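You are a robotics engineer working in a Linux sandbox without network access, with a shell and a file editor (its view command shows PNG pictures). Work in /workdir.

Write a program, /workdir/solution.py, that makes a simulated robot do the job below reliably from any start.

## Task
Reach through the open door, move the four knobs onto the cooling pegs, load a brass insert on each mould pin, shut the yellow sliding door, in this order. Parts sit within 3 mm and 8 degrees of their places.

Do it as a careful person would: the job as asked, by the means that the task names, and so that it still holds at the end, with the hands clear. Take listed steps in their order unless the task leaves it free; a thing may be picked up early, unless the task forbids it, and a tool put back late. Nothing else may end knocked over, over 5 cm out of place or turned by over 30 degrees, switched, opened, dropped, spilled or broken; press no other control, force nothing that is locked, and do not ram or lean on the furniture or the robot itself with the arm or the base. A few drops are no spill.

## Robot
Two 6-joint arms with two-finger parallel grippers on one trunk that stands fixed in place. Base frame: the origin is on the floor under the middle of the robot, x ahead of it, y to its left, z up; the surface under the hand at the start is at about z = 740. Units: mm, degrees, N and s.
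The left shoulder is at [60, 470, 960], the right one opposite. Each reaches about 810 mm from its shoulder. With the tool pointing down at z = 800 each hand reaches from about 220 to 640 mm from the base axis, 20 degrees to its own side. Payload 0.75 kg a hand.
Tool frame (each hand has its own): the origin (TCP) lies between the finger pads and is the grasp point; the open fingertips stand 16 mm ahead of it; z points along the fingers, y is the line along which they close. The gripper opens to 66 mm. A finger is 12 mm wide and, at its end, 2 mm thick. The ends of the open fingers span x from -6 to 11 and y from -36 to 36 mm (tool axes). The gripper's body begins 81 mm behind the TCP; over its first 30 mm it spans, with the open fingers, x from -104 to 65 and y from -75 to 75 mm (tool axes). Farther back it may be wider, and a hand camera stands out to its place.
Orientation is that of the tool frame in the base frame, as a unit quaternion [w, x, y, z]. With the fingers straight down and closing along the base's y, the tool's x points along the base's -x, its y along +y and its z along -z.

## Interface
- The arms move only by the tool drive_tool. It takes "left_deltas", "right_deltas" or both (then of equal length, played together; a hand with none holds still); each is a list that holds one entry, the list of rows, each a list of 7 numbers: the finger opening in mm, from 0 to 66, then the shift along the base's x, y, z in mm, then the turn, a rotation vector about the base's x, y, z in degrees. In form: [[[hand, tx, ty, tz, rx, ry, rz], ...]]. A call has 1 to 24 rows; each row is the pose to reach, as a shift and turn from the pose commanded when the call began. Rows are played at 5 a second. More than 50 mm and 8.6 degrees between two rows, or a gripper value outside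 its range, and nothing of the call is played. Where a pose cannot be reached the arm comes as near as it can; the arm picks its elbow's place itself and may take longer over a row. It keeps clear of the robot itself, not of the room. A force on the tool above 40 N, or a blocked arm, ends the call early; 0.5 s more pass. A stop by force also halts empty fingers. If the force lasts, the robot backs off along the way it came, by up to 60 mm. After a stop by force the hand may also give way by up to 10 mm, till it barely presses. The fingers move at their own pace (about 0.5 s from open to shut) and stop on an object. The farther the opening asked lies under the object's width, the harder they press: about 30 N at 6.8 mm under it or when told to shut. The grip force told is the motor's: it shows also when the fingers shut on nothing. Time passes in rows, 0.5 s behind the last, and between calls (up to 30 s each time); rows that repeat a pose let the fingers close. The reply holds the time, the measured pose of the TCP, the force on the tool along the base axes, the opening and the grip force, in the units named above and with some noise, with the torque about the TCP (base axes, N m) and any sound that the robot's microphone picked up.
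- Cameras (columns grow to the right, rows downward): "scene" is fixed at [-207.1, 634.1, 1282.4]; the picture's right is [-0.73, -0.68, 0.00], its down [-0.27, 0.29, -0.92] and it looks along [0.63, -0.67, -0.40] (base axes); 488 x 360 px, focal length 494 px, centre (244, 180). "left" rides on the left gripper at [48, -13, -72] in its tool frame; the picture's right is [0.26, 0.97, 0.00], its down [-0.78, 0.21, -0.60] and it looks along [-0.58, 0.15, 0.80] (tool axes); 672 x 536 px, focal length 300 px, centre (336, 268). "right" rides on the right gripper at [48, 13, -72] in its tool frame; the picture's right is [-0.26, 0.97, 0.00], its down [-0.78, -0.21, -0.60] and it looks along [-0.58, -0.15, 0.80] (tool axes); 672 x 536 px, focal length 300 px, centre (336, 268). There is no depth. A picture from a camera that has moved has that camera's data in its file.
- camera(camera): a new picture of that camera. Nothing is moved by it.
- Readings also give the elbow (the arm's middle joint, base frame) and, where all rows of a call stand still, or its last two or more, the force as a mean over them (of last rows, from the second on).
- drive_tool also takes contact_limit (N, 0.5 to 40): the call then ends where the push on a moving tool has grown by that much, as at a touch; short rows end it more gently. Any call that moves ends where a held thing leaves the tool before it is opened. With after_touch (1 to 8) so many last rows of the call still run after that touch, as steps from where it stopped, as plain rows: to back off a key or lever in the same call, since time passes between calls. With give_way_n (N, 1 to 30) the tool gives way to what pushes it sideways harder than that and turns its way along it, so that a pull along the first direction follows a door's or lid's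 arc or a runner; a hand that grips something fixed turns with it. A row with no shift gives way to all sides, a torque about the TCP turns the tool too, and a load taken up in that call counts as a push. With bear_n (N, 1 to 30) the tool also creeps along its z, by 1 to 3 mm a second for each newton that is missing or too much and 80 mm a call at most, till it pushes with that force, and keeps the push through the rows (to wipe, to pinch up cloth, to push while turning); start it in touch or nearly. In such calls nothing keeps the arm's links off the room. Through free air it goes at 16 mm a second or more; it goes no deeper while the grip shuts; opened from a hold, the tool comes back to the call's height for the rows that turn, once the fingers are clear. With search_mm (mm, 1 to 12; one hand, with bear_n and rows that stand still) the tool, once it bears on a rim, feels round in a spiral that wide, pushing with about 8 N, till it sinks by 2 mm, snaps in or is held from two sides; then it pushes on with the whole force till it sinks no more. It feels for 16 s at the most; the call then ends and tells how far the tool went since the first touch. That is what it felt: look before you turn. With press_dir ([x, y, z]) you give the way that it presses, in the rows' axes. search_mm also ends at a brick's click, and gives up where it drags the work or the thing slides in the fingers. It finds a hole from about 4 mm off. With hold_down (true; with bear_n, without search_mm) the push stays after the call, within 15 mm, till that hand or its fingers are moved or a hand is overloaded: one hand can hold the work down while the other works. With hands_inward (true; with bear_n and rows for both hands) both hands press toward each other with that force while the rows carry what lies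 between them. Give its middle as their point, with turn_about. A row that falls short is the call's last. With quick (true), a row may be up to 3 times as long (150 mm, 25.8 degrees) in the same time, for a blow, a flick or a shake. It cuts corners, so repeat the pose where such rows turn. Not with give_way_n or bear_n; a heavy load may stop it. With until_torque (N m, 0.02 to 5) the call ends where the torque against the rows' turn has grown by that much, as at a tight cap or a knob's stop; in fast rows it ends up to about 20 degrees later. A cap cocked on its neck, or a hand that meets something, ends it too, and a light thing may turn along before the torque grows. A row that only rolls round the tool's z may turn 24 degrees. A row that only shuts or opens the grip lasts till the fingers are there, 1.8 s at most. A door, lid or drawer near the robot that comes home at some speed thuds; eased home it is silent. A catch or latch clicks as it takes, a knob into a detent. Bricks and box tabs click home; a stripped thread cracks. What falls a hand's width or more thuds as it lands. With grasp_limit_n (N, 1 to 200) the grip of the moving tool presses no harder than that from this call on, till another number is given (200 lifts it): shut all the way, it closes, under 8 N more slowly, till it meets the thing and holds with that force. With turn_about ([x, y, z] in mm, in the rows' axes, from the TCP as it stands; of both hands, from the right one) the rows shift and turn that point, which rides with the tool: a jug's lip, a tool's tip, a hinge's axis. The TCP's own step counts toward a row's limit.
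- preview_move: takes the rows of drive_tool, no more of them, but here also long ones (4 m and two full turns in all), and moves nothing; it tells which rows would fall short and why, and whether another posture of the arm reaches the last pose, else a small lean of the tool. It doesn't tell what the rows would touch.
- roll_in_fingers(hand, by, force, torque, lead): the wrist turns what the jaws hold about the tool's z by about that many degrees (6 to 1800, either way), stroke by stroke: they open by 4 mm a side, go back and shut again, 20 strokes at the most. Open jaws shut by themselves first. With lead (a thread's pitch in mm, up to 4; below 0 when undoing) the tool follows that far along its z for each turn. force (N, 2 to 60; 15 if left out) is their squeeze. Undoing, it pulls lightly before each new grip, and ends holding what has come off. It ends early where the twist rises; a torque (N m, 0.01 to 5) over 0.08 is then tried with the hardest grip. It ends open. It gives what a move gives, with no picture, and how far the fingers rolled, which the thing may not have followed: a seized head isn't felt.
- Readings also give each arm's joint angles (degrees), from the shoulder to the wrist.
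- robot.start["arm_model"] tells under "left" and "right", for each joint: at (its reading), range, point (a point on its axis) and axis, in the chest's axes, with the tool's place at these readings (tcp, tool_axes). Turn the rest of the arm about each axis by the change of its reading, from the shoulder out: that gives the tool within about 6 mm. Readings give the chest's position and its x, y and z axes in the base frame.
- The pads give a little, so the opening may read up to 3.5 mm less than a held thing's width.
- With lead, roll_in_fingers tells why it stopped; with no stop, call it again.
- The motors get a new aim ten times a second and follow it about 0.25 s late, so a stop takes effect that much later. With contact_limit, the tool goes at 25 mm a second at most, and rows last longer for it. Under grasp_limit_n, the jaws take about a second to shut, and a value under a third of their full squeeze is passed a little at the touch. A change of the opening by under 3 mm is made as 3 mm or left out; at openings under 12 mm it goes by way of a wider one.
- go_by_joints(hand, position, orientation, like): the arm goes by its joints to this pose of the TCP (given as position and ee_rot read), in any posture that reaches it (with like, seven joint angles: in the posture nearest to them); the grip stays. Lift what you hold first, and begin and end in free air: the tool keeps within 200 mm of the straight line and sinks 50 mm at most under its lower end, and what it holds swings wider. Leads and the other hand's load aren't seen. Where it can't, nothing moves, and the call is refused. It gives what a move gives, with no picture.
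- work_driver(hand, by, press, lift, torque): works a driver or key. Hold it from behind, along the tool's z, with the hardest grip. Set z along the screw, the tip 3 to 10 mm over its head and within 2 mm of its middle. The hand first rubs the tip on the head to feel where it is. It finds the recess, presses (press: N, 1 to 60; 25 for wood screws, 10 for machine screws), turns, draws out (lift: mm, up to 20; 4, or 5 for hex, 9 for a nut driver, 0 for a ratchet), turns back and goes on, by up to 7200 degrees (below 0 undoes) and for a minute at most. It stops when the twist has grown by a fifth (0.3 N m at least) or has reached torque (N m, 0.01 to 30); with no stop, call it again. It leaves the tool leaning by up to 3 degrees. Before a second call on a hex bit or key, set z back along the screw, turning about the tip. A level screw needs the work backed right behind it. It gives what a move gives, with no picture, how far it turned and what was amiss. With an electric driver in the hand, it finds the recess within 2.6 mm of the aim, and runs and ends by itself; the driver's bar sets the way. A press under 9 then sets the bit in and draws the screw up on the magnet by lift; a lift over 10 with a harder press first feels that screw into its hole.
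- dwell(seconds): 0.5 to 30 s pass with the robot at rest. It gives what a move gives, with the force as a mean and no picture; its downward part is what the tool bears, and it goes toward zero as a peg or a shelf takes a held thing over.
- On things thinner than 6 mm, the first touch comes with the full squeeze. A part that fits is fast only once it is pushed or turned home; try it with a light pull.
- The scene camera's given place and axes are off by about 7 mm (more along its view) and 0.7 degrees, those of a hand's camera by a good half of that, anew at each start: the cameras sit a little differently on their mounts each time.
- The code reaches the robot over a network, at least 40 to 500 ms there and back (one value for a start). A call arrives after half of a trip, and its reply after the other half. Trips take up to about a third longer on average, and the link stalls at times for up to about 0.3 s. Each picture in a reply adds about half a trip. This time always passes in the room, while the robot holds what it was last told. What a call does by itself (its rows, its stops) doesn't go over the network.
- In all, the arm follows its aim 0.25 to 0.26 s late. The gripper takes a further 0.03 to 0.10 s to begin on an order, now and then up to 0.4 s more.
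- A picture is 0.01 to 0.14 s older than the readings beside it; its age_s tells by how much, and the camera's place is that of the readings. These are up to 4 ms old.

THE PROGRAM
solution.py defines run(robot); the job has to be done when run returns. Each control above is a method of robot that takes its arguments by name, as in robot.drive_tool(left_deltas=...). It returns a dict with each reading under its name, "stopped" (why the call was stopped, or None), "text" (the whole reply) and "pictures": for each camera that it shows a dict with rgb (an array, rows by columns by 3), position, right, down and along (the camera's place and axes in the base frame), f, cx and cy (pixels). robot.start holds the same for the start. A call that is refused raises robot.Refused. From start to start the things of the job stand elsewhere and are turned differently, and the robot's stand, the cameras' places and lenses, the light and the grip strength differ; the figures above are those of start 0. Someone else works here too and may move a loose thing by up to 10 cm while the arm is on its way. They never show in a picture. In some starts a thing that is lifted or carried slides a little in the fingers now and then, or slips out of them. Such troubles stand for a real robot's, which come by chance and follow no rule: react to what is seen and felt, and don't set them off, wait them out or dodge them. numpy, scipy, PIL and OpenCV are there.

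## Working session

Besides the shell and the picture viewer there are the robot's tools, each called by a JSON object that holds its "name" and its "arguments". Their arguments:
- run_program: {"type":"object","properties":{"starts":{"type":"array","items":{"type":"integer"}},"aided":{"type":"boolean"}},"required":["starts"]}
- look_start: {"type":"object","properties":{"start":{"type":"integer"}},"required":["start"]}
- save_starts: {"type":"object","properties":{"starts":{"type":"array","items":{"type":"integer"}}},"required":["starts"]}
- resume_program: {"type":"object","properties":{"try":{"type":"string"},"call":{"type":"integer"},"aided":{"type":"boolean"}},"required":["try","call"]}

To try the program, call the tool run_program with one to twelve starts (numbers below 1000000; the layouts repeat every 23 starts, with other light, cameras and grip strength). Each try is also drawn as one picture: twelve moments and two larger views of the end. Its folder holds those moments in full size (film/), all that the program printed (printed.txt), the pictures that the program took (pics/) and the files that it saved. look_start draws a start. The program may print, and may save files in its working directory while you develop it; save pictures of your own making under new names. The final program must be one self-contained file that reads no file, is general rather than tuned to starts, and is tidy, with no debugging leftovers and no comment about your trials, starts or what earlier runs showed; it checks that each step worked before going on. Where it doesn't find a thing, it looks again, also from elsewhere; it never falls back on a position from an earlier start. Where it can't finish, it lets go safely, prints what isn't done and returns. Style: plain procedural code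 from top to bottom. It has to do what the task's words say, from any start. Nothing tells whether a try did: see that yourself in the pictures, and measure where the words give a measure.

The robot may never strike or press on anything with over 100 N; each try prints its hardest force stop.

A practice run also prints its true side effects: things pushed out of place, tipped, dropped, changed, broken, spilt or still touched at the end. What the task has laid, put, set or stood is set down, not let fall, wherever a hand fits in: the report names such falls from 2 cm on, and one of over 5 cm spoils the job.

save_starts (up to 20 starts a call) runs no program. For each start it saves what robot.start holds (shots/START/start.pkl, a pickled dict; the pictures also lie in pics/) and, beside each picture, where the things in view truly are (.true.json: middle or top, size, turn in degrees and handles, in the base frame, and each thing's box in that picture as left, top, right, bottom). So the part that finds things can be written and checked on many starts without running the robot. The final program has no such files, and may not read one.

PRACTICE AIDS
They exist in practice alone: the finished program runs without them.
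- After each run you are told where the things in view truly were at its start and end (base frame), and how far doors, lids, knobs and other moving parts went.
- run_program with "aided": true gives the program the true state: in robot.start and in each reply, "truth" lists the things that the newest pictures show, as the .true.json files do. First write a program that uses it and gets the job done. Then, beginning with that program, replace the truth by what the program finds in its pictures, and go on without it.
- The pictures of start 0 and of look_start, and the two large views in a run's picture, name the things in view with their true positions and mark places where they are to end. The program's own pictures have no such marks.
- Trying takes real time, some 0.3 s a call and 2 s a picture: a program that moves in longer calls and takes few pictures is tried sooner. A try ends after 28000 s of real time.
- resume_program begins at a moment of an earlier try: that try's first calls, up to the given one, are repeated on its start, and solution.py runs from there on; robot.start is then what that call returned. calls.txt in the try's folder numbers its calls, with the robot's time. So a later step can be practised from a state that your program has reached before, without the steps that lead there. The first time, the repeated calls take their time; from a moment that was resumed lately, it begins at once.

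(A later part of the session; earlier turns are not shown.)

```bash
cd /workdir; cat src/p5.py
```

```text
# ---------------------------------------------------------------------------------------------
# Looking round
# ---------------------------------------------------------------------------------------------
def inspect(world, spot):
    """Take a picture of a point (base frame) from 200 mm or more, with the arm that best can.
    Returns the view, or None if there is no good one."""
    attitudes = hand_attitude(YAWS[::2, None], np.arange(-10.0, 41.0, 10.0)).reshape(-1, 3, 3)
    choices = []
    for arm, farther in product(world.arms, (0.0, 1.0)):
        positions = spot - attitudes @ (np.array([24.0, 0.0, 135.0]) + farther * np.array([-8, 0, 70]))
        costs = pose_costs(world, arm, solids(world), positions, attitudes, 130.0, (-15.0, 0.0))
        eyes = positions + attitudes @ arm.mount[0]
        costs += ((angle_between(eyes - spot, UP) - 22) / 15) ** 2 + 0.7 * arm.parked + 3 * farther
        hidden = distance_to(solids(world, world.parts, keep_free=False),
                             np.linspace(spot + 25 * UP, eyes, 25)).min(0) < 3
        best = np.argmin(np.where(hidden, np.inf, costs))
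        choices.append((np.inf if hidden[best] else costs[best], arm, positions[best], attitudes[best]))
    cost, arm, position, attitude = cheapest(choices)
    if cost == np.inf:
        return None
    travel(world, arm, position, attitude, 66.0)
    try:
        return look(world, arm)
    except Setback:
        return None


def well_supported(view, frame):
    fitting, shown = view.support[frame]
    return fitting >= 40 and fitting > 0.55 * shown


def fit_machine(world, views):
    """Find the cameras' mounts and the machine in these views, which take turns between the
    hands. True if the machine fits them."""
    if not all([measure_mount(world, views[k::2]) for k in range(2)]):
        return False
    for view in views:
        measure_attitude(world, view)
    for view in views:
        set_camera(world, view)
    search_frame(world, views, "machine", np.arange(400, 601, 50), np.arange(-250, 251, 50), 50)
    views = [view for view in views if locate(world, view)]
    for view in views:
        study(world, view)
        SEEN(world, view)
    return sum(well_supported(view, "machine") for view in views) >= 2


def find_machine(world):
    """Draw the hands back from the machine and turn them till their pictures show where it is."""
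    views = [new_view(arm, world.robot.start["pictures"][arm.name]) for arm in world.arms]
    prior = world.cov
    for x, yaw, lean in ((245, 50, 0), (225, 20, -12), (215, 70, 0), (205, -10, -8), (230, 35, 10)):
        world.state, world.cov, world.parts = np.zeros(len(prior)), prior.copy(), []
        try:
            for arm in world.arms:
                position, axes = forward(arm, arm.q)
                position[0] = x
                go(world, arm, inverse(arm, position, axes))
                go(world, arm, inverse(arm, position, hand_attitude(-arm.side * yaw, lean)))
            views += [take_view(world, arm) for arm in world.arms]
            if fit_machine(world, views):
                return
        except Setback as trouble:
            print(f"Setback: {trouble}.")
    raise GiveUp("the machine was not found")


def missing(world):
    return [kind for kind in (KNOB, INSERT) if len(parts_of(world, kind)) < 4]


def search(world):
    """Look from place after place till all the parts are known, nearest to the last loss first."""
    spots = [(-160, y, TABLE_Z) for y in (300, 150, 0, -200, 430, -380)]
    spots += [(-10, y, 780) for y in (145, -145)] + [(110, 0, 835), (-270, 150, 740), (-270, -150, 740)]
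    spots.insert(0 if among(KNOB, missing(world)) else 4, (0, 0, MOULD_Z))
    if door_aside(world):
        spots = [(x, y, TABLE_Z) for x, y in ((-35, 260), (-10, 400), (80, 280), (-140, 250), (-140, 50))]
    spots = list(placed(world.state, "machine", spots))
    if world.lost_at is not None:
        spots.insert(0, np.append(world.lost_at[:2], floor_under(world, world.lost_at)))
        spots.sort(key=lambda spot: np.linalg.norm((spot - world.lost_at)[:2]))
    world.searched = True
    for spot in spots:
        if missing(world):
            inspect(world, spot)
            world.knob_lost |= among(KNOB, missing(world))
    if missing(world):
        world.setbacks += 2
        raise Setback(f"not all {missing(world)[0].name}s were found")


def look_again(world, parts):
    """Look at each of these parts anew, and forget those that don't show. Where one lies in the
    room kept for the leaflet, the leaflet must stand farther back."""
    for part in parts:
        part.view, part.distance = None, np.inf
    for part in parts:
        before = part.centre
        if part.view is None:
            inspect(world, part.centre)
        x, y, _ = in_machine(world, part.centre)
        if part.view is None:
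            forget(world, part)
        elif y < LEAFLET_ROOM[0][1][1] and np.linalg.norm(part.centre - before) < 5:
            back = x + part.kind.radius + 8 - LEAFLET_ROOM[0][0][0]
            world.leaflet_back = max(world.leaflet_back, min(back, 115.0))


# ---------------------------------------------------------------------------------------------
# Taking a part and setting it down
# ---------------------------------------------------------------------------------------------
def roomy_grip(world, arm, part, attitude, top):
    """The set of the fingers and the grip point, moved a little if that gives them more room."""
    shifts = np.pad(grid(np.linspace(-1, 1, 5), np.linspace(-1, 1, 5)), ((0, 0), (0, 1)))
    choices = []
    for fingers in finger_sets(world, part):
        points = grip_point(part, top) + fingers.slack * shifts + fingers.rise * UP
        lowest = points - attitude @ fingers.pad + (fingers.rises[0] - 1) * UP
        room = clearance(arm, solids(world, [part]), inverse(arm, lowest, attitude), fingers.opening)
        costs = fingers.cost + room_cost(np.minimum(room, 4.5)) + 1.6 * np.linalg.norm(shifts, axis=1)
        choices.append((costs.min(), fingers, points[costs.argmin()]))
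    return cheapest(choices)[1:]


def reach_round(world, arm, point, fingers, allowed):
    """Bring the open fingers down to a point or till they bear on something, which may keep them
    off it by as much as allowed."""
    def remaining():
        position, axes = tool_pose(world, arm)
        return point - position - axes @ fingers.pad

    out = way_out(tool_pose(world, arm)[1], fingers.slant)
    for _ in range(14):
        miss = remaining()
        aside = miss - miss[2] * out
        if np.linalg.norm(aside) < 1.3 and abs(miss[2]) < 1.6:
            break
        nudge(world, arm, aside + out * max(miss[2], -7.0 if np.linalg.norm(aside) < 3.5 else -1.0))
        if np.linalg.norm(remaining() - miss) < 0.6 and np.linalg.norm(arm.force) > 15:
            relax(world, arm)
            break
    NOTE("at grip", remaining(), arm.force)
    if np.linalg.norm(remaining()) > allowed:
        raise Setback("the fingers do not get round the part")


def pick(world, arm, part, attitude, top):
    kind, planned, axis = part.kind, part.centre, part.axis

    def over(height):
        return point - attitude @ fingers.pad + height * way_out(attitude, fingers.slant)

    fingers, point = roomy_grip(world, arm, part, attitude, top)
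    travel(world, arm, over(HOVER), attitude, fingers.opening)
    part.distance = np.inf
    if look(world, arm) is not part.view:
        look_again(world, [part])
        raise Setback(f"the {kind.name} is not where it was")
    sense = np.sign(part.axis @ axis) if kind.reversible else 1.0
    if np.linalg.norm(part.centre - planned) > 6 or angle_between(sense * part.axis, axis) > 12:
        raise Setback(f"the {kind.name} lies otherwise than it seemed")
    if lying(part):
        turn = about(2, np.degrees(np.cross(axis, sense * part.axis)[2]))
        attitude, top = turn @ attitude, turn @ top
    fingers, point = roomy_grip(world, arm, part, attitude, top)
    NOTE("grip", fingers.opening, point - part.centre)
    arm.opening = fingers.opening
    glide(world, arm, over(18.0), attitude)
    reach_round(world, arm, point, fingers, 7.0)
    look(world, arm)
    set_fingers(world, arm, 2 * kind.radius + 4)
    reach_round(world, arm, point, fingers, 4.0)
    position, axes = tool_pose(world, arm)
    set_fingers(world, arm, 0.0)
    NOTE("gap", arm.gap, (part.centre - position) @ axes)
    if not kind.gaps[0] < arm.gap < kind.gaps[1]:
        raise Setback(f"the fingers missed the {kind.name}")
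    by_ends = abs(top @ axes[:, 1]) > 0.7
    arm.held = part
    arm.grip = ((part.centre - position) @ axes * [1, 0, 1],
                unit(top @ axes * ([0, 1, 0] if by_ends else [1, 0, 1])))
    carry_along(world, arm)
    glide(world, arm, position + HOVER * way_out(axes, fingers.slant), axes)
    look(world, arm)


def held_miss(world, arm, target):
    """The shift that would bring the held part to rest on a target."""
    part = arm.held
    to_middle = part.axis * part.kind.half if standing(part) else UP * resting_height(part.kind, part.axis)
    return placed(world.state, *target) + to_middle - part.centre


def tilted_to(attitudes, held_axis, tilt):
    """These attitudes, each turned by as little as gives the held part this tilt."""
    axes = attitudes @ held_axis
    return rotation(unit(np.cross(UP, axes)) * (tilt - angle_between(axes, UP))[..., None]) @ attitudes


def put_costs(world, arm, target, attitudes):
    """What it costs to bring the held part, or the fingertips if they are lower, down on a target
    with each of these attitudes, which all give it one tilt."""
    empty = SimpleNamespace(**{**vars(arm), "held": None})
    tips = np.max((arm.grip[0] - hand_spheres(empty, arm.gap)[0][:12]) @ attitudes[:, 2].T, axis=0)
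    heights = np.maximum(resting_height(arm.held.kind, attitudes[0] @ arm.grip[1]), tips)
    positions = placed(world.state, *target) + np.outer(heights, UP) - attitudes @ arm.grip[0]
    costs = pose_costs(world, empty, solids(world), positions, attitudes, arm.gap + RELEASE)
    return costs + (angle_between(attitudes[..., 2], -UP) / 40) ** 2


def put_attitude(world, arm, target, tilt):
    """The cost and the attitude of the best way to set the held part down with this tilt. A part
    is laid down so that it can be stood up next."""
    kind, foot = arm.held.kind, placed(world.state, *target)
    attitudes = hand_attitude(YAWS[:, None], LEANS).reshape(-1, 3, 3)
    errors = np.abs(angle_between(attitudes @ arm.grip[1], UP) - tilt)
    if errors.min() > 10:
        return np.inf, None
    attitudes = tilted_to(attitudes[errors < errors.min() + 1], arm.grip[1], tilt)
    costs = put_costs(world, arm, target, attitudes)
    if 45 < tilt < 135 and costs.min() < np.inf:
        costs += np.interp(heading_of(attitudes @ arm.grip[1]), YAWS,
                           np.minimum(raising_costs(world, kind, foot), 60), period=360)
    return costs.min(), attitudes[costs.argmin()]


def choose_target(world, arm, wanted):
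    """Where and how to set the held part down: upright on the wanted target if it can still go
    there, else on another pin or a free spot, else on its side or head. Returns the target, the
    attitude and the part's tilt."""
    kind = arm.held.kind
    spots = free_spots(world, kind)
    pins = open_pins(world, kind) if kind is world.turn_of else []
    for tilt, targets in ((0.0, pins + spots), (angle_between(postures(kind)[1], UP), spots), (180.0, spots)):
        choices = []
        for target in targets:
            cost, attitude = put_attitude(world, arm, target, tilt)
            cost += 0 if target == wanted else 6 if target in pins else 25
            choices.append((cost, target, attitude, tilt))
        if cheapest(choices)[0] < np.inf:
            return cheapest(choices)[1:]
    raise Setback(f"there is no place for the {kind.name}")


def lower(world, arm, target, pin, unloaded):
    """Lower the held part over a pin of this height till it is down or bears on something, which
    shows as an upward force above the unloaded reading."""
    stalls, lined_up = 0, 0
    for _ in range(40):
        miss = held_miss(world, arm, target) + SKEW(pin)
        height, aside = -miss[2], np.linalg.norm(miss[:2])
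        NOTE("lower", miss, stalls, strain(arm), arm.force)
        if height < 1.0 or stalls >= (2 if height < 4 else 4) or arm.force[2] - unloaded > 8:
            break
        drop = min(3.0 if height > pin - 1 else 4.0, height + 1)
        if height < pin - 4 or not pin:
            miss[:2] = 0
        elif height > pin + 5:
            drop = min(8.0, height - pin - 3)
        elif aside > 0.9 + 0.1 * lined_up and height > pin + 0.5:
            drop, lined_up = height - pin - 3, lined_up + 1
        nudge(world, arm, np.append(miss[:2], -drop))
        stalls = stalls + 1 if drop >= 2 and height + held_miss(world, arm, target)[2] < 0.8 else 0


def seat(world, arm, target, pin):
    """Lower the held part onto its target. Where it stays on the pin's tip, it bears on that
    lightly and circles till it sinks."""
    unloaded = arm.force[2]
    lower(world, arm, target, pin, unloaded)
    if pin and -held_miss(world, arm, target)[2] > pin - 5:
        relax(world, arm)
        play(world, arm, [arm.command] * 3, bear_n=6.0, search_mm=5.0, press_dir=[0.0, 0.0, -1.0])
        arm.command = arm.q.copy()
        NOTE("felt", held_miss(world, arm, target), arm.force)
        lower(world, arm, target, 0.0, unloaded)
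    relax(world, arm)


def put(world, arm, wanted):
    part = arm.held
    target, attitude, tilt = choose_target(world, arm, wanted)
    NOTE("put", target, tilt, attitude[:, 2])
    pin, planned = PIN_HEIGHT.get(target[0], 0.0), put_costs(world, arm, target, attitude[None])[0]

    def above(axes, height):
        rest = resting_height(part.kind, axes @ arm.grip[1])
        return placed(world.state, *target) + UP * (rest + height) - axes @ arm.grip[0]

    travel(world, arm, above(attitude, HOVER + 6), attitude, 0.0)
    look(world, arm)
    if parts_near(world, part.kind, placed(world.state, *target), 3):
        raise Setback(f"something is in the {part.kind.name}'s place")
    for _ in range(4):
        attitude = tilted_to(tool_pose(world, arm)[1], arm.grip[1], tilt)
        NOTE("put cost", planned, put_costs(world, arm, target, attitude[None])[0])
        if (abs(angle_between(part.axis, UP) - tilt) > 20
                or put_costs(world, arm, target, attitude[None])[0] > planned + 6):
            raise Setback(f"the {part.kind.name} has turned in the fingers")
        glide(world, arm, above(attitude, pin + 13), attitude)
        look(world, arm)
        seat(world, arm, target, pin)
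        look(world, arm)
        miss = held_miss(world, arm, target)
        NOTE("down", miss, arm.force)
        if (miss[2] > -7 and np.linalg.norm(miss[:2]) < (5 if pin else 20)
                and abs(angle_between(part.axis, UP) - tilt) < 14):
            break
        lift(world, arm, max(pin + 10 + miss[2], 5.0))
    else:
        raise Setback(f"the {part.kind.name} does not go down")
    let_go(world, arm)
    world.detours = 0 if pin else world.detours + 1
    if look(world, arm) is not part.view:
        look_again(world, [part])


def let_go(world, arm):
    part, arm.held = arm.held, None
    part.distance = np.inf
    part.axis = min(postures(part.kind), key=lambda axis: angle_between(axis, part.axis))
    set_fingers(world, arm, min(arm.gap + RELEASE, 66.0))
    lift(world, arm, HOVER)


def recover(world, trouble):
    """After a setback: note what was dropped, and bring the working hand up into free air."""
    print(f"Setback: {trouble}.")
    world.setbacks += 1
    for arm in (arm for arm in world.arms if not arm.parked):
        relax(world, arm)
        if arm.held and arm.gap < arm.held.kind.gaps[0]:
            forget(world, arm.held)
            world.knob_lost |= arm.held.kind is KNOB
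            arm.held = None
        if arm.held is None and arm.opening == 0:
            set_fingers(world, arm, np.clip(arm.gap + RELEASE, 20.0, 66.0))
        position, axes = tool_pose(world, arm)
        ends = np.array([position + rise * way_out(axes, slant) for slant in ((0.0,) if arm.held else (0.0, SLANT))
                         for rise in range(0, 41, 10)])
        best = np.argmax(np.minimum(clearance(arm, solids(world), inverse(arm, ends, axes), arm.gap), 10))
        if best:
            with suppress(Setback):
                glide(world, arm, ends[best], axes)


def all_seated(world, kind):
    return len({seated_on(world, part) for part in parts_of(world, kind)} - {None}) == 4


def confirm(world, kind):
    """Look at the parts of a kind once more; True if each shows on its pin."""
    for part in parts_of(world, kind):
        part.view, part.distance = None, np.inf
    inspect(world, pin_places(world, kind.goal).mean(0))
    look_again(world, [part for part in parts_of(world, kind) if part.view is None])
    return all_seated(world, kind)


def move_parts(world, kind):
    """Bring the four parts of a kind onto their pins, and see that they are there."""
    world.turn_of, world.setbacks, target = kind, 0, None
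    for _ in range(80):
        SNAP(world)
        holding = [arm for arm in world.arms if arm.held]
        try:
            if holding:
                put(world, holding[0], target)
                world.setbacks = max(world.setbacks - 2, 0)
            elif abs(door_gap(world) - world.door_goal) > 10:
                move_door(world, world.door_goal)
            elif all_seated(world, kind) and not door_aside(world):
                if confirm(world, kind):
                    return
            elif missing(world) and not world.searched:
                search(world)
            elif not loose_parts(world, kind):
                world.door_goal = DOOR_WIDE if door_aside(world) else DOOR_AJAR
                world.searched, world.lost_at = False, None
            else:
                job = next_job(world, kind)
                if job[0] == np.inf:
                    look_again(world, loose_parts(world, kind))
                    raise Setback(f"no {kind.name} can be reached")
                _, arm, part, attitude, top, target = job
                NOTE("job", job[0], arm.name, part.kind.name, part.centre, part.axis, target, attitude[:, 2])
                pick(world, arm, part, attitude, top)
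        except Setback as trouble:
            recover(world, trouble)
            if world.setbacks > 14:
                break
    raise GiveUp(f"not all {kind.name}s are on their pins")


# ---------------------------------------------------------------------------------------------
# The door
# ---------------------------------------------------------------------------------------------
def door_way(world, goal):
    """The direction in which the door slides to come to this gap."""
    return np.sign(goal - door_gap(world)) * frame_pose(world.state, "door")[1][:, 1]


def handle_pose(world, axes):
    """Where the TCP is when it holds the handle."""
    return placed(world.state, "door", HANDLE) - axes @ HANDLE_GRIP


def door_job(world, goal):
    """The arm and attitude that can slide the door farthest toward a gap, and how far that is."""
    slides = np.linspace(0, abs(goal - door_gap(world)) + 10, 14)
    moving, fixed = solids(world, ["handle"]), solids(world, DOOR_BOXES)
    jobs = []
    for arm, yaw, lean in product(world.arms, np.arange(-70, 71, 10), np.arange(30, 81, 10)):
        axes = hand_attitude(yaw, lean)
        joints = inverse(arm, handle_pose(world, axes) + np.outer(slides, door_way(world, goal)), axes)
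        before = inverse(arm, handle_pose(world, axes) - np.outer([0, 30, 60], axes[:, 2]), axes)
        if reachable(before).all() and clearance(arm, moving, before, 50.0).min() > 7:
            good = reachable(joints) & (clearance(arm, fixed, joints, 50.0) > 15)
            good &= np.abs(np.diff(joints, axis=0, prepend=joints[:1])).max(1) < 30
            count = int(np.cumprod(good).sum())
            if count > 2:
                cost = posture_cost(joints[:count]).max() + (yaw / 45) ** 2 + len(slides) - count
                cost += 8 * (count < len(slides)) + 0.7 * world.setbacks * world.random.random()
                jobs.append((cost, arm, axes, slides[count - 1] - 10))
    if not jobs:
        raise Setback("the door's handle cannot be reached")
    return cheapest(jobs)[1:]


def push_door(world, arm, goal):
    """Slide the gripped door to this gap or till it goes no farther; ease it home till it clicks."""
    along, sense = door_way(world, goal), np.sign(goal - door_gap(world))
    stalls, world.clicked = 0, False
    for _ in range(40):
        rest, latched = sense * (goal - door_gap(world)), world.clicked
        if rest < 3 or stalls >= 3 or (stalls and -arm.force @ along > 20) or arm.gap < 5:
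            break
        to_home = door_gap(world) if sense < 0 else np.inf
        easing = to_home < 35
        step = min(rest, 4.0 - 2 * latched) if easing else min(rest, to_home - 25, 100.0)
        position, axes = tool_pose(world, arm)
        glide(world, arm, position + step * along, axes, pace=2.0 if easing else 8.0)
        gone = (tool_pose(world, arm)[0] - position) @ along
        world.state[frame_slice("door").start + 1] += sense * gone
        stalls = stalls + 1 if gone < 1.0 else 0
        NOTE("slide", step, gone, door_gap(world), arm.force, arm.gap)
        if easing and latched:
            break
        if not easing:
            relax(world, arm)


def slide_door(world, goal):
    arm, axes, reach = door_job(world, goal)
    NOTE("door", arm.name, axes[:, 2], reach, door_gap(world))
    travel(world, arm, handle_pose(world, axes) - 60 * axes[:, 2], axes, 50.0)
    look(world, arm)
    try:
        glide(world, arm, handle_pose(world, axes) - 25 * axes[:, 2], axes)
        glide(world, arm, handle_pose(world, axes), axes)
        for _ in range(2):
            nudge(world, arm, handle_pose(world, axes) - tool_pose(world, arm)[0])
        set_fingers(world, arm, 0.0)
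        NOTE("handle gap", arm.gap)
        if not HANDLE_RADIUS < arm.gap < 2 * HANDLE_RADIUS + 6:
            raise Setback("the fingers missed the handle")
        push_door(world, arm, np.clip(goal, door_gap(world) - reach, door_gap(world) + reach))
    finally:
        world.cov[frame_slice("door"), frame_slice("door")] += np.diag([0.0, 8.0 ** 2, 0.0])
        relax(world, arm)
        set_fingers(world, arm, 50.0)
        position, axes = tool_pose(world, arm)
        glide(world, arm, position - 60 * axes[:, 2], axes)


def move_door(world, goal):
    """Slide the door by its handle toward a gap. True if a picture then shows where it stands."""
    slide_door(world, goal)
    view = inspect(world, placed(world.state, "door", (-120.0, 195.6, 760.0)))
    NOTE("door seen", view and view.support, door_gap(world))
    return view is not None and well_supported(view, "door")


def shut_door(world):
    world.setbacks = 0
    for _ in range(8):
        SNAP(world)
        try:
            if move_door(world, DOOR_HOME) and door_gap(world) < 3:
                return
        except Setback as trouble:
            recover(world, trouble)
    raise GiveUp("the door is not shut")


# ---------------------------------------------------------------------------------------------
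# The job
# ---------------------------------------------------------------------------------------------
def set_down(world, arm):
    """Put what a hand holds on a free spot or, failing that, straight down."""
    with suppress(Setback):
        put(world, arm, None)
    if arm.held:
        foot = np.append(arm.held.centre[:2], floor_under(world, arm.held.centre))
        with suppress(Setback):
            lower(world, arm, ("machine", in_machine(world, foot)), 0.0, arm.force[2])
        relax(world, arm)
        let_go(world, arm)


def withdraw(world):
    """Let go of everything and take both hands away."""
    for arm in sorted(world.arms, key=lambda arm: arm.parked):
        for _ in range(3):
            try:
                if arm.held:
                    set_down(world, arm)
                if not arm.parked:
                    park(world, arm)
            except Setback as trouble:
                recover(world, trouble)


def run(robot):
    world = new_world(robot)
    try:
        find_machine(world)
    except GiveUp as trouble:
        print(f"Nothing is done: {trouble}.")
        return
    steps = ["the knobs are not all on the cooling pegs", "the inserts are not all on the mould pins",
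             "the door is not shut"]
    try:
        move_parts(world, KNOB)
        steps.pop(0)
        move_parts(world, INSERT)
        move_parts(world, KNOB)
        steps.pop(0)
        shut_door(world)
        steps.pop(0)
    except GiveUp as trouble:
        print(f"Giving up: {trouble}.")
    withdraw(world)
    print("Not done: " + "; ".join(steps) + "." if steps else "Done.")
```

```bash
cd /workdir; cat src/p3.py src/p4.py
```

```text
# ---------------------------------------------------------------------------------------------
# Room for the arm, and paths
# ---------------------------------------------------------------------------------------------
def hand_spheres(arm, gap):
    """Centres (tool frame) and radii of spheres that cover the hand and what it holds."""
    spheres = [(x, side * (gap / 2 + y), z, 0.04 * (16.5 - z))
               for z, back, front, inner, outer in FINGER_SECTIONS for side in (-1, 1)
               for x in (back, (back + front) / 2, front) for y in (inner, outer)]
    spheres += [*BODY_SPHERES, (55, 15 * arm.side, -80, 19)]
    if arm.held:
        centre, axis = arm.grip
        spheres += [(*point, 0) for r, h in arm.held.kind.rings
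                    for point in circle(centre + h * axis, axis, r, 10)]
    spheres = np.array(spheres, float)
    return spheres[:, :3], spheres[:, 3]


def arm_cones(world, arm):
    elbow, wrist, position, _ = chain(arm, true_joints(world, arm))
    return [((a + b) / 2, unit(b - a), np.linalg.norm(b - a) / 2 + 25, radius, radius)
            for a, b, radius in ((arm.shoulder, elbow, 50), (elbow, wrist, 50), (wrist, position, 110))]


def other_arm(world, arm):
    return world.arms[arm is world.arms[0]]


def clearance(arm, obstacles, joints, gap):
    """The least distance of the arm from the obstacles at each of these sets of joint angles."""
    centres, radii = hand_spheres(arm, gap)
    radii = np.append(radii, [38] * 4 + [48])
    room = []
    for batch in np.split(joints, range(40, len(joints), 40)):
        elbow, wrist, position, axes = chain(arm, batch)
        points = np.concatenate([position[:, None] + centres @ axes.transpose(0, 2, 1),
                                 np.linspace(wrist, elbow, 6, axis=1)[:, 1:]], axis=1)
        room.append((distance_to(obstacles, points) - radii).min(1))
    return np.concatenate(room)


def reachable(joints):
    return np.all((joints > JOINT_LOW) & (joints < JOINT_HIGH), axis=-1)


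def posture_cost(joints):
    """Low for postures far from a straight elbow, a straight wrist and a twisted hand."""
    return ((np.maximum(90 - joints[..., 2], 0) / 32) ** 2 + np.maximum(35 - joints[..., 4], 0) / 10
            + np.maximum(joints[..., 4] - 100, 0) / 15 + np.log1p((joints[..., 3] / 70) ** 2)
            + np.log1p((joints[..., 5] / 80) ** 2))


def way(start, end):
    """About how far the parts of the hand travel between two sets of joint angles."""
    return np.linalg.norm((end - start) * [9, 9, 7, 3, 4, 2], axis=-1)


def hand_marks(arm, joints):
    """Where the TCP and the hand's farthest corner are."""
    positions, attitudes = forward(arm, joints)
    return np.stack([positions, positions + attitudes @ [-100.0, 0.0, -110.0]], axis=-2)


def waypoints(world, arm, ends):
    """Joint angles drawn by chance round the ends of a move and between them, mostly farther back
    and higher. Some keep the hand's attitude and some the wrist's joints."""
    draw = world.random
    between = ends[0] + np.clip(draw.uniform(-0.6, 1.6, (400, 1)), 0, 1) * (ends[1] - ends[0])
    positions, attitudes = forward(arm, between)
    size = draw.uniform(0.2, 1, (400, 1)) * np.linspace(0.8, 1.6, 400)[:, None]
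    nodes = inverse(arm, positions + size * draw.uniform((-170, -120, -20), (30, 120, 170), (400, 3)),
                    rotation(size * draw.normal(0, 10, (400, 3))) @ attitudes)
    nodes[::2, 3:] = between[::2, 3:] + size[::2] * draw.normal(0, 15, (200, 3))
    return nodes[reachable(nodes)]


def in_steps(start, end, step):
    return np.linspace(start, end, 2 + int(way(start, end) / step))[1:]


def free_steps(clear, start, end):
    """The steps from start straight toward end as far as they are clear, and whether all are."""
    steps = in_steps(start, end, 10.0)
    for first in range(0, len(steps), 12):
        good = clear(steps[first:first + 12])
        if not good.all():
            return steps[:first + np.argmin(good)], False
    return steps, True


def grow_route(clear, ends, nodes):
    """Grow routes from both ends toward the nodes and toward each other. Returns the first whole
    route, or None."""
    trees = [[ends[:1]], [ends[1:]]]
    for turn, aim in enumerate(nodes):
        grown = {}
        for side in (turn % 2, 1 - turn % 2):
            tips = np.array([route[-1] for route in trees[side]])
            route = trees[side][np.argmin(way(tips, aim))]
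            steps, whole = free_steps(clear, route[-1], aim)
            if whole and grown:
                grown[side] = route
                return np.vstack([grown[0], grown[1][::-1]])
            if len(steps) < 3:
                break
            aim = steps[-1 if whole else -2]
            grown[side] = np.vstack([route, aim])
            trees[side].append(grown[side])
    return None


def straightened(clear, route):
    """The route with its corners cut, seen from its last point."""
    stops = np.vstack([route[:1], *(in_steps(a, b, 70.0) for a, b in zip(route, route[1:]))])
    kept = [len(stops) - 1]
    while kept[-1]:
        kept.append(next(k for k in range(kept[-1])
                         if k == kept[-1] - 1 or free_steps(clear, stops[kept[-1]], stops[k])[1]))
    return stops[kept]


def find_path(world, arm, goal):
    """Joint angles to pass through so that the arm keeps clear of everything."""
    obstacles = solids(world, extra=arm_cones(world, other_arm(world, arm)))
    gap = max(arm.gap, arm.opening)
    ends = np.array([true_joints(world, arm), goal])
    room_at_ends, marks_at_ends = clearance(arm, obstacles, ends, gap), hand_marks(arm, ends)

    def clear(joints):
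        gone = np.linalg.norm(hand_marks(arm, joints)[:, None] - marks_at_ends, axis=-1).max(-1)
        needed = np.min(room_at_ends - 1.5 + gone * margin / 180, axis=1)
        return clearance(arm, obstacles, joints, gap) >= np.minimum(needed, margin)

    for margin in (22.0, 15.0, 9.0):
        if free_steps(clear, *ends)[1]:
            return ends[1:]
        nodes = waypoints(world, arm, ends)
        route = grow_route(clear, ends, nodes[clear(nodes)])
        if route is not None:
            LOG.append(("wide", margin))
            return straightened(clear, straightened(clear, route))[1:]
    raise Setback(f"the {arm.name} arm finds no free path")


# ---------------------------------------------------------------------------------------------
# Moving. A joint only follows once its command leads it by its play, so the commands do.
# ---------------------------------------------------------------------------------------------
def play(world, arm, commands, **options):
    """Send commanded joint angles as rows. Returns why the arm was stopped, or None."""
    start, start_axes = forward(arm, arm.command)
    positions, attitudes = forward(arm, np.asarray(commands))
    rows = np.column_stack([np.full(len(positions), arm.opening), positions - start,
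                            rotation_vector(attitudes @ start_axes.T)])
    before = arm.q
    reply = world.robot.drive_tool(**{arm.name + "_deltas": [rows.tolist()]}, **options)
    for each in world.arms:
        take_reading(each, reply)
    arm.command = arm.q.copy() if reply["stopped"] else np.array(commands[-1])
    world.clicked |= "click" in reply["text"]
    world.leaning = "leant on" in reply["text"]
    loosen_arm(world, arm, way(before, arm.q))
    carry_along(world, arm)
    TRACE(world, arm, before, reply)
    return reply["stopped"]


def carry_along(world, arm):
    if arm.held:
        position, axes = tool_pose(world, arm)
        arm.held.centre, arm.held.axis = position + axes @ arm.grip[0], axes @ arm.grip[1]


def joint_play(arm):
    """Half of each joint's dead band; the shoulder's grows with the load."""
    reach = np.linalg.norm((forward(arm, arm.q)[0] - arm.shoulder)[:2])
    return PLAY + [0, 0.0009 * reach, 0, 0, 0, 0]


def short_steps(arm, commands):
    """The commands after the first, with more put between those too far apart for a row."""
    positions, attitudes = forward(arm, commands)
    shifts = np.linalg.norm(np.diff(positions, axis=0), axis=1)
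    turns = np.linalg.norm(rotation_vector(attitudes[1:] @ attitudes[:-1].transpose(0, 2, 1)), axis=1)
    return np.concatenate([np.linspace(start, end, 2 + int(max(shift / 45, turn / 7.5)))[1:]
                           for start, end, shift, turn in zip(commands, commands[1:], shifts, turns)])


def follow(world, arm, changes):
    """Take the joints through these changes, one a row."""
    start, half_play, was_leaning = arm.q, joint_play(arm), world.leaning
    lead, last, commands = arm.command - start, np.zeros(6), []
    for change in changes:
        turning = np.abs(change - last) > 0.025
        ahead = np.sign(change - last)
        lead = np.where(turning, ahead * np.maximum(half_play, ahead * lead), lead)
        last = np.where(turning, change, last)
        commands.append(start + change + lead)
    commands = short_steps(arm, np.array([arm.command, *commands, commands[-1]]))
    for batch in np.array_split(commands, 1 + (len(commands) - 1) // 22):
        stopped = play(world, arm, batch)
        if arm.held and arm.gap < arm.held.kind.gaps[0]:
            raise Setback(f"the {arm.held.kind.name} slipped out of the fingers")
        if stopped:
            raise Setback(f"the {arm.name} arm was stopped: {stopped}")
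        if world.leaning and not was_leaning:
            raise Setback(f"the {arm.name} arm touches something")
    moved = arm.q - start
    free = (np.abs(moved) > 0.12) & (np.sign(lead) * (last - moved) < 0.6 * np.abs(last) + 0.1)
    arm.command = np.where(free, arm.q + np.sign(lead) * half_play, arm.command)


def go(world, arm, goal, pace=28.0):
    """Move straight in the joints to these true angles, by about pace mm a row."""
    change = goal - true_joints(world, arm)
    steps = np.array([0.5] + [1.0] * int(way(0, change) / pace) + [0.5])
    follow(world, arm, np.outer(np.cumsum(steps) / steps.sum(), change))


def nudge(world, arm, shift):
    """Shift the TCP a little, with the wrist's joints left as they are."""
    joints = true_joints(world, arm)
    positions = forward(arm, joints + np.vstack([np.zeros(6), 0.01 * np.eye(6)[:3]]))[0]
    joints[:3] += 0.85 * np.linalg.solve((positions[1:] - positions[0]).T / 0.01, shift)
    go(world, arm, joints, pace=4.0)


def glide(world, arm, position, axes, pace=7.0):
    """Move the TCP straight to a pose nearby, by about pace mm a row."""
    start, start_axes = tool_pose(world, arm)
    turn = rotation_vector(axes @ start_axes.T)
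    count = 2 + int((np.linalg.norm(position - start) + 3 * np.linalg.norm(turn)) / pace)
    share = np.linspace(0, 1, count + 1)[1:, None]
    joints = inverse(arm, start + share * (position - start), rotation(share * turn) @ start_axes)
    if not np.all((joints > JOINT_LOW - 7) & (joints < JOINT_HIGH + 7)):
        raise Setback(f"the {arm.name} arm does not reach")
    follow(world, arm, joints - true_joints(world, arm))


def lift(world, arm, rise):
    position, axes = tool_pose(world, arm)
    glide(world, arm, position + rise * UP, axes)


def strain(arm):
    """How far the command leads the TCP beyond what the joints' play explains."""
    lead, half_play = arm.command - arm.q, joint_play(arm)
    return forward(arm, arm.q + lead - np.clip(lead, -half_play, half_play))[0] - forward(arm, arm.q)[0]


def relax(world, arm):
    """Take back whatever the command leads the joints by, so that the hand no longer presses."""
    play(world, arm, np.linspace(arm.command, arm.q, 5)[1:])


def set_fingers(world, arm, opening):
    arm.opening = opening
    play(world, arm, [arm.command] * 3)


def travel(world, arm, position, axes, opening):
    """Go to a pose on a free path, with the other arm out of the way. The fingers close to this
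    opening on the way, or open to it there."""
    idle = other_arm(world, arm)
    if not idle.parked:
        park(world, idle)
    arm.parked, arm.opening = False, min(arm.opening, opening)
    take_path(world, arm, inverse(arm, position, axes))
    if arm.opening < opening:
        set_fingers(world, arm, opening)


def take_path(world, arm, goal):
    for joints in find_path(world, arm, goal):
        go(world, arm, joints)


def park(world, arm):
    position = arm.shoulder + [150, 60 * arm.side, 20]
    take_path(world, arm, inverse(arm, position, hand_attitude(20 * arm.side, 0)))
    arm.parked = True


def take_view(world, arm):
    view = new_view(arm, world.robot.camera(camera=arm.name)["pictures"][arm.name])
    arm.q = view.q
    carry_along(world, arm)
    return view


def look(world, arm):
    view = take_view(world, arm)
    try:
        study(world, view)
    finally:
        SEEN(world, view)
    return view


# ---------------------------------------------------------------------------------------------
# Choosing what to do next. A job is its cost, the arm, the part, the attitude of the grip, the
# part's end that is to be the top, and the target (frame and foot) where it is to stand.
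# ---------------------------------------------------------------------------------------------
NO_JOB = (np.inf,)


def cheapest(options):
    return min(options, key=lambda option: option[0], default=NO_JOB)


def room_cost(room):
    return (np.maximum(7 - room, 0) / 1.5) ** 2


def way_out(attitudes, slant):
    """How the hand moves for each mm that it rises from a grip: with a slant, it also draws back."""
    return UP - slant * attitudes[..., 2] * [1, 1, 0]


def pose_costs(world, arm, obstacles, positions, attitudes, gap, rises=RISES, slant=0.0):
    """What it costs to come down to each of these poses: infinite where the arm doesn't reach or
    has no room. After setbacks the costs vary by chance, so that other ways are tried."""
    joints = np.array([inverse(arm, positions + rise * way_out(attitudes, slant), attitudes) for rise in rises])
    good = reachable(joints).all(0) & (np.ptp(joints, axis=0).max(-1) < 45)
    room = np.full(good.shape, np.inf)
    for level in joints:
        if good.any():
            room[good] = np.minimum(room[good], clearance(arm, obstacles, level[good], gap))
            good &= room > max(1.0 - 0.5 * world.setbacks, -2.0)
    costs = posture_cost(joints[0]) + room_cost(room)
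    costs += 0.7 * min(world.setbacks, 4) * world.random.random(costs.shape)
    return np.where(good, costs, np.inf)


def plain_fingers(kind):
    """How the fingers go round a part: the extra cost of that, their opening, the point between
    them and the extra height at which they take it, and the way in."""
    return SimpleNamespace(cost=0.0, opening=kind.opening, pad=GRIP_POINT, rise=0.0, slack=2.0,
                           rises=RISES, slant=0.0)


def finger_sets(world, part):
    """The ways for the fingers to go round a part. In a tight place they open less and take it
    near its top with their very tips; unless it is on a pin, they come and go at a slant."""
    on_pin = distance_to(solids(world, [part]), part.centre) < 5
    return [plain_fingers(part.kind),
            *(SimpleNamespace(cost=6.0 + rise, opening=2 * part.kind.radius + 7, pad=TIP_POINT, rise=rise,
                              slack=1.0, rises=(1.5, *RISES[1:]), slant=0.0 if on_pin else SLANT)
              for rise in (3.5, 7.0) if standing(part))]


def attitude_costs(world, arm, obstacles, point, fingers, yaws=YAWS):
    """What it costs to bring the fingers down on a point, for each yaw and lean."""
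    attitudes = hand_attitude(yaws[:, None], LEANS)
    costs = pose_costs(world, arm, obstacles, point + fingers.rise * UP - attitudes @ fingers.pad,
                       attitudes, fingers.opening, fingers.rises, fingers.slant)
    return costs + fingers.cost + ((LEANS - 12) / 25) ** 2


def stand_costs(world, arm, kind, foot, without=()):
    """The least cost, for each lean, of holding a part that stands at this foot."""
    point = foot + UP * (kind.half + kind.grip_at)
    return attitude_costs(world, arm, solids(world, without), point, plain_fingers(kind)).min(0)


def at_lean(costs, lean):
    return costs[LEANS == lean].min(initial=np.inf)


def raising_costs(world, kind, foot):
    """For each yaw, the cost of standing up a part that lies at this foot with its top that way."""
    quarter, half = np.sum(LEANS < LEANS[0] + 90), len(YAWS) // 2
    costs = []
    for arm in world.arms:
        table = attitude_costs(world, arm, solids(world), foot + UP * kind.radius, plain_fingers(kind))
        costs += [(table[:, :-quarter] + table.min(0)[quarter:]).min(1),
                  np.roll((table[:, quarter:] + table.min(0)[:-quarter]).min(1), half)]
    costs = np.min(costs, axis=0)
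    return np.minimum(costs, np.roll(costs, half)) if kind.reversible else costs


def standing(part):
    return part.axis[2] > 0.9


def lying(part):
    return abs(part.axis[2]) < 0.9


def heading_of(axis):
    return np.degrees(np.arctan2(axis[..., 1], axis[..., 0]))


def grip_point(part, top):
    """Where the fingers take a part of which this end is to be the top."""
    return part.centre + part.kind.grip_at * top + 1.5 * lying(part) * UP


def grips(world, arm, part):
    """The ways to take a part: cost, attitude, the end that is to be the top, and the lean with
    which the hand holds it upright. A lying part can also be taken by its ends, to be shifted."""
    if lying(part):
        tilt = 5 * round(angle_between(part.axis, UP) / 5)
        yaws, extra = heading_of(part.axis) + SKEWS, (SKEWS[:, None] / 8) ** 2
        choices = [(end * part.axis, yaws + 90 - 90 * side, end * side * tilt)
                   for end in ((1, -1) if part.kind.reversible else (1,)) for side in (1, -1)]
        choices += [(part.axis, yaws + 90 * side, np.inf) for side in (1, -1)]
    elif standing(part):
        choices, extra = [(part.axis, YAWS, 0)], 0.0
    else:
        choices, extra = [(part.axis, YAWS, np.inf)], 20.0 * (np.abs(LEANS) < 40)
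    ring = circle(np.zeros(3), UP, part.kind.radius + 5)
    off_ledges = -unit(ring[floor_under(world, part.centre + ring) > part.centre[2] - 4].sum(0))
    obstacles, ways = solids(world, [part]), []
    for top, yaws, turn in choices:
        costs = np.full((len(yaws), len(LEANS)), np.inf)
        for fingers in finger_sets(world, part):
            if fingers.cost < costs.min():
                point = grip_point(part, top) + fingers.slack * off_ledges
                costs = np.minimum(costs, attitude_costs(world, arm, obstacles, point, fingers, yaws))
        ways += [(column.min(), hand_attitude(yaws[column.argmin()], lean), top, lean + turn)
                 for lean, column in zip(LEANS, (costs + extra).T) if np.isfinite(column.min())]
    return ways


def seated_on(world, part):
    """The index of the pin that a part sits on as it should, or None."""
    offsets = part.centre - UP * part.kind.half - pin_places(world, part.kind.goal)
    index = int(np.argmin(np.linalg.norm(offsets, axis=1)))
    return index if standing(part) and np.linalg.norm(offsets[index]) < 5.5 else None


def door_aside(world):
    return bool(door_gap(world) < DOOR_TRAVEL / 2)


def behind_door(world, part):
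    """Whether a part lies beside the machine where the open door bars the way to it."""
    x, y, _ = in_machine(world, part.centre)
    return x > BOXES["sill"][1][0] - 4 and y > BOXES["bed"][2][1]


def loose_parts(world, kind):
    """The parts that are off their pins and are to be moved while the door stands as it does."""
    return [part for part in parts_of(world, kind)
            if seated_on(world, part) is None and behind_door(world, part) == door_aside(world)]


def parts_near(world, kind, foot, gap):
    """The parts that leave less than this gap to one of a kind that stands at this foot."""
    return [part for part in world.parts if not among(part, [arm.held for arm in world.arms])
            and np.linalg.norm((part.centre - foot)[:2]) < part.kind.radius + kind.radius + gap]


def open_pins(world, kind):
    """The pins, each as frame and foot, that are free for a part of this kind."""
    return [(kind.goal, foot) for foot in PINS[kind.goal] if not (kind is INSERT and door_aside(world))
            and not parts_near(world, kind, placed(world.state, kind.goal, foot), 5)]


def free_spots(world, kind):
    """Places on the table, each as frame and foot, where a part can be set down for a while."""
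    return [("machine", foot) for foot in SPOTS
            if not parts_near(world, kind, placed(world.state, "machine", foot), 24)]


def direct_job(world, kind):
    """The next part that one arm can take straight to a pin, when all are shared out best."""
    parts, pins = loose_parts(world, kind), open_pins(world, kind)
    jobs = [[NO_JOB] * len(pins) for _ in parts]
    for arm in world.arms:
        stands = [stand_costs(world, arm, kind, placed(world.state, *pin)) for pin in pins]
        for row, part in zip(jobs, parts):
            for (cost, attitude, top, lean), k in product(grips(world, arm, part), range(len(pins))):
                total = cost + at_lean(stands[k], lean) + 0.15 * arm.parked
                row[k] = cheapest([row[k], (total, arm, part, attitude, top, pins[k])])
    costs = np.array([[min(job[0], 40) for job in row] for row in jobs]).reshape(len(parts), len(pins))
    return cheapest(jobs[i][k] for i, k in zip(*linear_sum_assignment(costs)))


def staging_job(world, part):
    """The best way to set a part down on a free spot: upright and within reach of an arm that can
    take it on to a pin or, failing that, in whatever way it can rest."""
    kind = part.kind
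    ways = [(arm, *grip) for arm in world.arms for grip in grips(world, arm, part)]
    jobs = [(cost + ROUGH, arm, part, attitude, top, None) for arm, cost, attitude, top, _ in ways]
    pins = open_pins(world, kind) or [(kind.goal, foot) for foot in PINS[kind.goal]]
    gone = [*world.parts, *DOOR_BOXES * door_aside(world)]
    onward = {arm.name: np.min([stand_costs(world, arm, kind, placed(world.state, *pin), gone)
                                for pin in pins], axis=0) for arm in world.arms}
    for spot in free_spots(world, kind) if ways else ():
        stands = {arm.name: stand_costs(world, arm, kind, placed(world.state, *spot)) for arm in world.arms}
        later = min(np.min(stands[name] + onward[name]) for name in HANDS)
        jobs += [(cost + at_lean(stands[arm.name], lean) + later, arm, part, attitude, top, spot)
                 for arm, cost, attitude, top, lean in ways]
    return cheapest(jobs)


def next_job(world, kind):
    """The next move toward having all parts of a kind on their pins."""
    job = cheapest(staging_job(world, part) for foot in pin_places(world, kind.goal)
                   for part in parts_near(world, kind, foot, 8) if part.kind is not kind)
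    if job[0] == np.inf:
        job = direct_job(world, kind)
        if job[0] > DEAR * (1 + world.detours):
            awkward = [job[2]] if job[0] < np.inf else loose_parts(world, kind)
            job = cheapest([job, *(staging_job(world, part) for part in awkward)])
    return job
```

```bash
cd /workdir; cat dev/dbg.py build.sh dev/sv.py dev/lv.py dev/ed.py; ls runs/023_start4 runs/023_start4/film
```

```text
import pickle, time, traceback
DBG = dict(views=[], steps=[], notes=[], t0=time.time(), calls=0, truth=None)
np.set_printoptions(precision=1, suppress=True, linewidth=170)
import builtins
OUT = []
def print(*a):
    OUT.append(' '.join(str(x) for x in a))
    if not OUT[-1].startswith('[') or 'stopped' in OUT[-1]: builtins.print((f"[{DBG['calls']}] " * (OUT[-1][0] != '[') + OUT[-1])[:1500 if 'Trace' in OUT[-1] else 130])
def NOTE(*a):
    print(f"[{DBG['calls']}]", *[round(float(x), 1) if isinstance(x, (float, np.floating)) else x for x in a])
def TRACE(world, arm, before, reply):
    DBG['steps'].append((DBG['calls'], arm.name, before, arm.q.copy(), arm.command.copy(), arm.gap, arm.force, reply['stopped'], reply['time_s']))
    extra = [l for l in reply['text'].split('\n') if not l.startswith(('left', 'right', 'time_s', 'chest', 'stops so far', 'head pan')) or 'stopped' in l]
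    if extra: print(f"[{DBG['calls']}]   ", ' | '.join(extra)[:300])
def TRUE(world, part):
    th = DBG['truth'] or []
    door = [t for t in th if 'door' in t['name']]
    th = [t for t in th if part.kind.name in t['name']]
    if not th or not door: return ()
    if 'off' not in DBG: DBG['off'] = np.array(door[0]['centre'][:2]) + [81, -383.4]
    c = part.centre + np.append(DBG['off'] - world.state[24:26], 0)
    t = min(th, key=lambda t: np.linalg.norm(t['centre'] - c))
    return 'ERR', c - t['centre'], 'tilt', round(angle_between(part.axis, UP)), t.get('tilt')
def SEEN(world, view):
    fits = [(w, f.kind.name, g, f.centre, f.axis, f.score, f.shown, f.debug) for w, v, g, f in [l for l in LOG if l[0] != 'wide']]; LOG.clear()
    DBG['views'].append(dict(call=DBG['calls'], arm=view.arm.name, q=view.q, gap=view.gap, f=view.f, centre=view.centre, jpg=cv2.imencode('.png', view.raw)[1],
        state=world.state.copy(), cov=world.cov.copy(), debug=view.debug[:4], support=view.support, mounts=[a.mount for a in world.arms], fits=fits, truth=DBG['truth'],
        parts=[(p.kind.name, p.centre.copy(), p.axis.copy(), among(p, [a.held for a in world.arms])) for p in world.parts], grip=view.arm.grip if view.arm.held else None))
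    h = [f for f in fits if f[0] == 'held']
    print(f"[{DBG['calls']}] view {len(DBG['views'])-1} {view.arm.name}", ' '.join(f'{a}/{b}' for a, b in view.support.values()), 'K%d I%d' % (len(parts_of(world, KNOB)), len(parts_of(world, INSERT))),
          *(('held', view.arm.grip[0], np.round(np.degrees(np.arctan2(view.arm.grip[1][0], -view.arm.grip[1][2])), 1), np.round(np.degrees(view.arm.grip[1][1]), 1), 'score %.2f shown %.2f' % h[-1][5:7], *TRUE(world, view.arm.held)) if h and view.arm.held else ()))
def SNAP(world):
    import copy
    parts = [dict({k: v for k, v in vars(p).items() if k not in ('view', 'debug')}, kind=p.kind.name) for p in world.parts]
    arms = [dict(vars(a), held=next((i for i, p in enumerate(world.parts) if p is a.held), None)) for a in world.arms]
    rest = {k: v for k, v in vars(world).items() if k not in ('robot', 'arms', 'parts', 'turn_of')}
    DBG.setdefault('snaps', {})[DBG['calls']] = copy.deepcopy((parts, arms, rest, world.turn_of.name))
def UNSNAP(snap, robot):
    kinds = dict(knob=KNOB, insert=INSERT)
    parts = [SimpleNamespace(**dict(p, kind=kinds[p['kind']], view=None)) for p in snap[0]]
    arms = [SimpleNamespace(**dict(a, held=None if a['held'] is None else parts[a['held']])) for a in snap[1]]
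    return SimpleNamespace(robot=robot, parts=parts, arms=arms, turn_of=kinds[snap[3]], **snap[2])
_new_view, _run = new_view, run
def new_view(arm, picture):
    v = _new_view(arm, picture); v.raw = np.asarray(picture['rgb'])[..., :3].astype(np.uint8); return v
class Counting:
    def __init__(s, r): s.r = r; s.start = r.start; s.Refused = r.Refused
    def __getattr__(s, n):
        def f(**k):
            r = getattr(s.r, n)(**k); DBG['calls'] += 1
            if n == 'camera': DBG['truth'] = r.get('truth')
            return r
        return f
def run(robot):
    DBG['start'] = robot.start
    try:
        if RESUME:
            global new_world, find_machine, move_parts
            old = pickle.load(open(RESUME[0], 'rb')); DBG['calls'] = RESUME[1]; DBG['start'] = old['start']
            w = UNSNAP(old['snaps'][RESUME[1]], Counting(robot)); first = w.turn_of
            new_world = lambda r: w; find_machine = lambda w: None; _mp = move_parts
            move_parts = lambda w, kind: None if (kind is KNOB and first is INSERT) or RESUME[2:] else _mp(w, kind)
        _run(Counting(robot))
    except Exception: print(traceback.format_exc())
    print('real', round(time.time() - DBG['t0']), 'cpu', round(time.process_time()))
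    open('log.txt', 'w').write('\n'.join(OUT) + '\n')
    pickle.dump(DBG, open('dbg.pkl', 'wb'))
#!/bin/bash
# build.sh [RUN CALL [door]]
cd /workdir
R=None
if [ -n "$1" ]; then R="('$(ls -d /workdir/runs/$1*| tail -1)/dbg.pkl', $2${3:+, 1})"; fi
(cat src/p[0-9].py; echo; echo "RESUME = $R"; cat dev/dbg.py) > solution.py
python3 -c "import solution"
# show views of a run with fits:  sv.py RUN v1 v2 ... [-c crop] 
import sys,glob,pickle,numpy as np,cv2
from geo import sheet,draw
np.set_printoptions(precision=1,suppress=True,linewidth=170)
def load(run):
    r,_,s=str(run).partition(':'); d=sorted(glob.glob(f'/workdir/runs/{int(r):03d}_'+(f'start{s}' if s else '*')))[-1]; return pickle.load(open(d+'/dbg.pkl','rb'))
def pic(v,s=1,marks=True,which=None):
    raw=cv2.imdecode(v['jpg'],1)
    im=cv2.resize(np.clip(255*(raw/255)**.8,0,255).astype(np.uint8),None,fx=s,fy=s,interpolation=cv2.INTER_CUBIC)
    if marks:
        px,ed,fo,no=v['debug']; ok=fo&(abs(((px-ed)*no).sum(1))<1.5)
        for p,o in zip(px*s,ok): cv2.circle(im,(int(p[0]),int(p[1])),1,(0,255,0) if o else (255,0,0),-1)
        for w,k,g,c,a,sc,sh,(px,ed,fo,no) in v['fits']:
            if w=='find' and sc<0.45: continue
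            for p,o in zip(px*s,fo): cv2.circle(im,(int(p[0]),int(p[1])),1,(255,0,255) if o else (0,200,255),-1)
    return im
if __name__=='__main__':
    D=load(sys.argv[1]); a=sys.argv[2:]; marks='-n' not in a; a=[x for x in a if x!='-n']
    ids=[int(x) for x in a]
    for i in ids:
        v=D['views'][i]; print(i,'call',v['call'],v['arm'],'gap',v['gap'],'state',v['state'][12*(v['arm']=='right'):][:12],v['state'][24:])
        for w,k,g,c,ax,sc,sh,_ in v['fits']:
            if w!='find' or sc>0.45: print('    ',w,k,g,'->',c,np.round(ax,2).tolist(),'%.2f %.2f'%(sc,sh))
        if v['truth']:
            for t in v['truth']: print('      T',t.get('name'),t.get('centre'),t.get('tilt'),t.get('yaw')) if isinstance(t,dict) else print(t)
    n=len(ids); sheet([pic(D['views'][i],marks=marks) for i in ids],'sv.png',cols=2 if n<=4 else 3,scale=1 if n<=6 else .75)
# logged views as live objects
from off import *
from sv import load
def live(D,i,w=None):
    v=D['views'][i]
    if w is None: w=new_world(SimpleNamespace(start=D['start']))
    w.state=v['state'].copy(); w.cov=v['cov'].copy(); arm=w.arms[v['arm']=='right']; arm.q=v['q']; arm.gap=v['gap']
    raw=cv2.imdecode(v['jpg'],1)
    view=SimpleNamespace(arm=arm,q=v['q'],gap=v['gap'],f=v['f'],centre=v['centre'],rgb=cv2.GaussianBlur(raw.astype(np.float32),(0,0),0.7))
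    w.parts=[]
    for a in w.arms: a.held=None
    for k,c,ax,h in v['parts']:
        p=SimpleNamespace(kind=KNOB if k=='knob' else INSERT,centre=c.copy(),axis=ax.copy(),doubt=0,distance=np.inf,view=None); w.parts.append(p)
        if h and v['grip'] is not None: arm.held=p; arm.grip=v['grip']
    set_camera(w,view); view.likeness={kind.name: likeness(view, kind) for kind in (KNOB, INSERT)}
    return w,view,v
def truths(w,v,name):
    th=v['truth'] or []; door=[t for t in th if 'door' in t['name']]
    return [(np.array(t['centre'],float),t) for t in th if name in t['name']]
def sub(f, a, b, n=1):
    f='/workdir/src/'+f; p=open(f).read(); assert p.count(a)==n, (f, a, p.count(a)); open(f,'w').write(p.replace(a,b))
runs/023_start4:
calls.txt
dbg.pkl
film
film.png
log.txt
pics
printed.txt
solution.py

runs/023_start4/film:
00_0s.png
01_50s.png
02_92s.png
03_137s.png
04_190s.png
05_272s.png
06_376s.png
07_523s.png
08_722s.png
09_846s.png
10_996s.png
11_1142s.png
```

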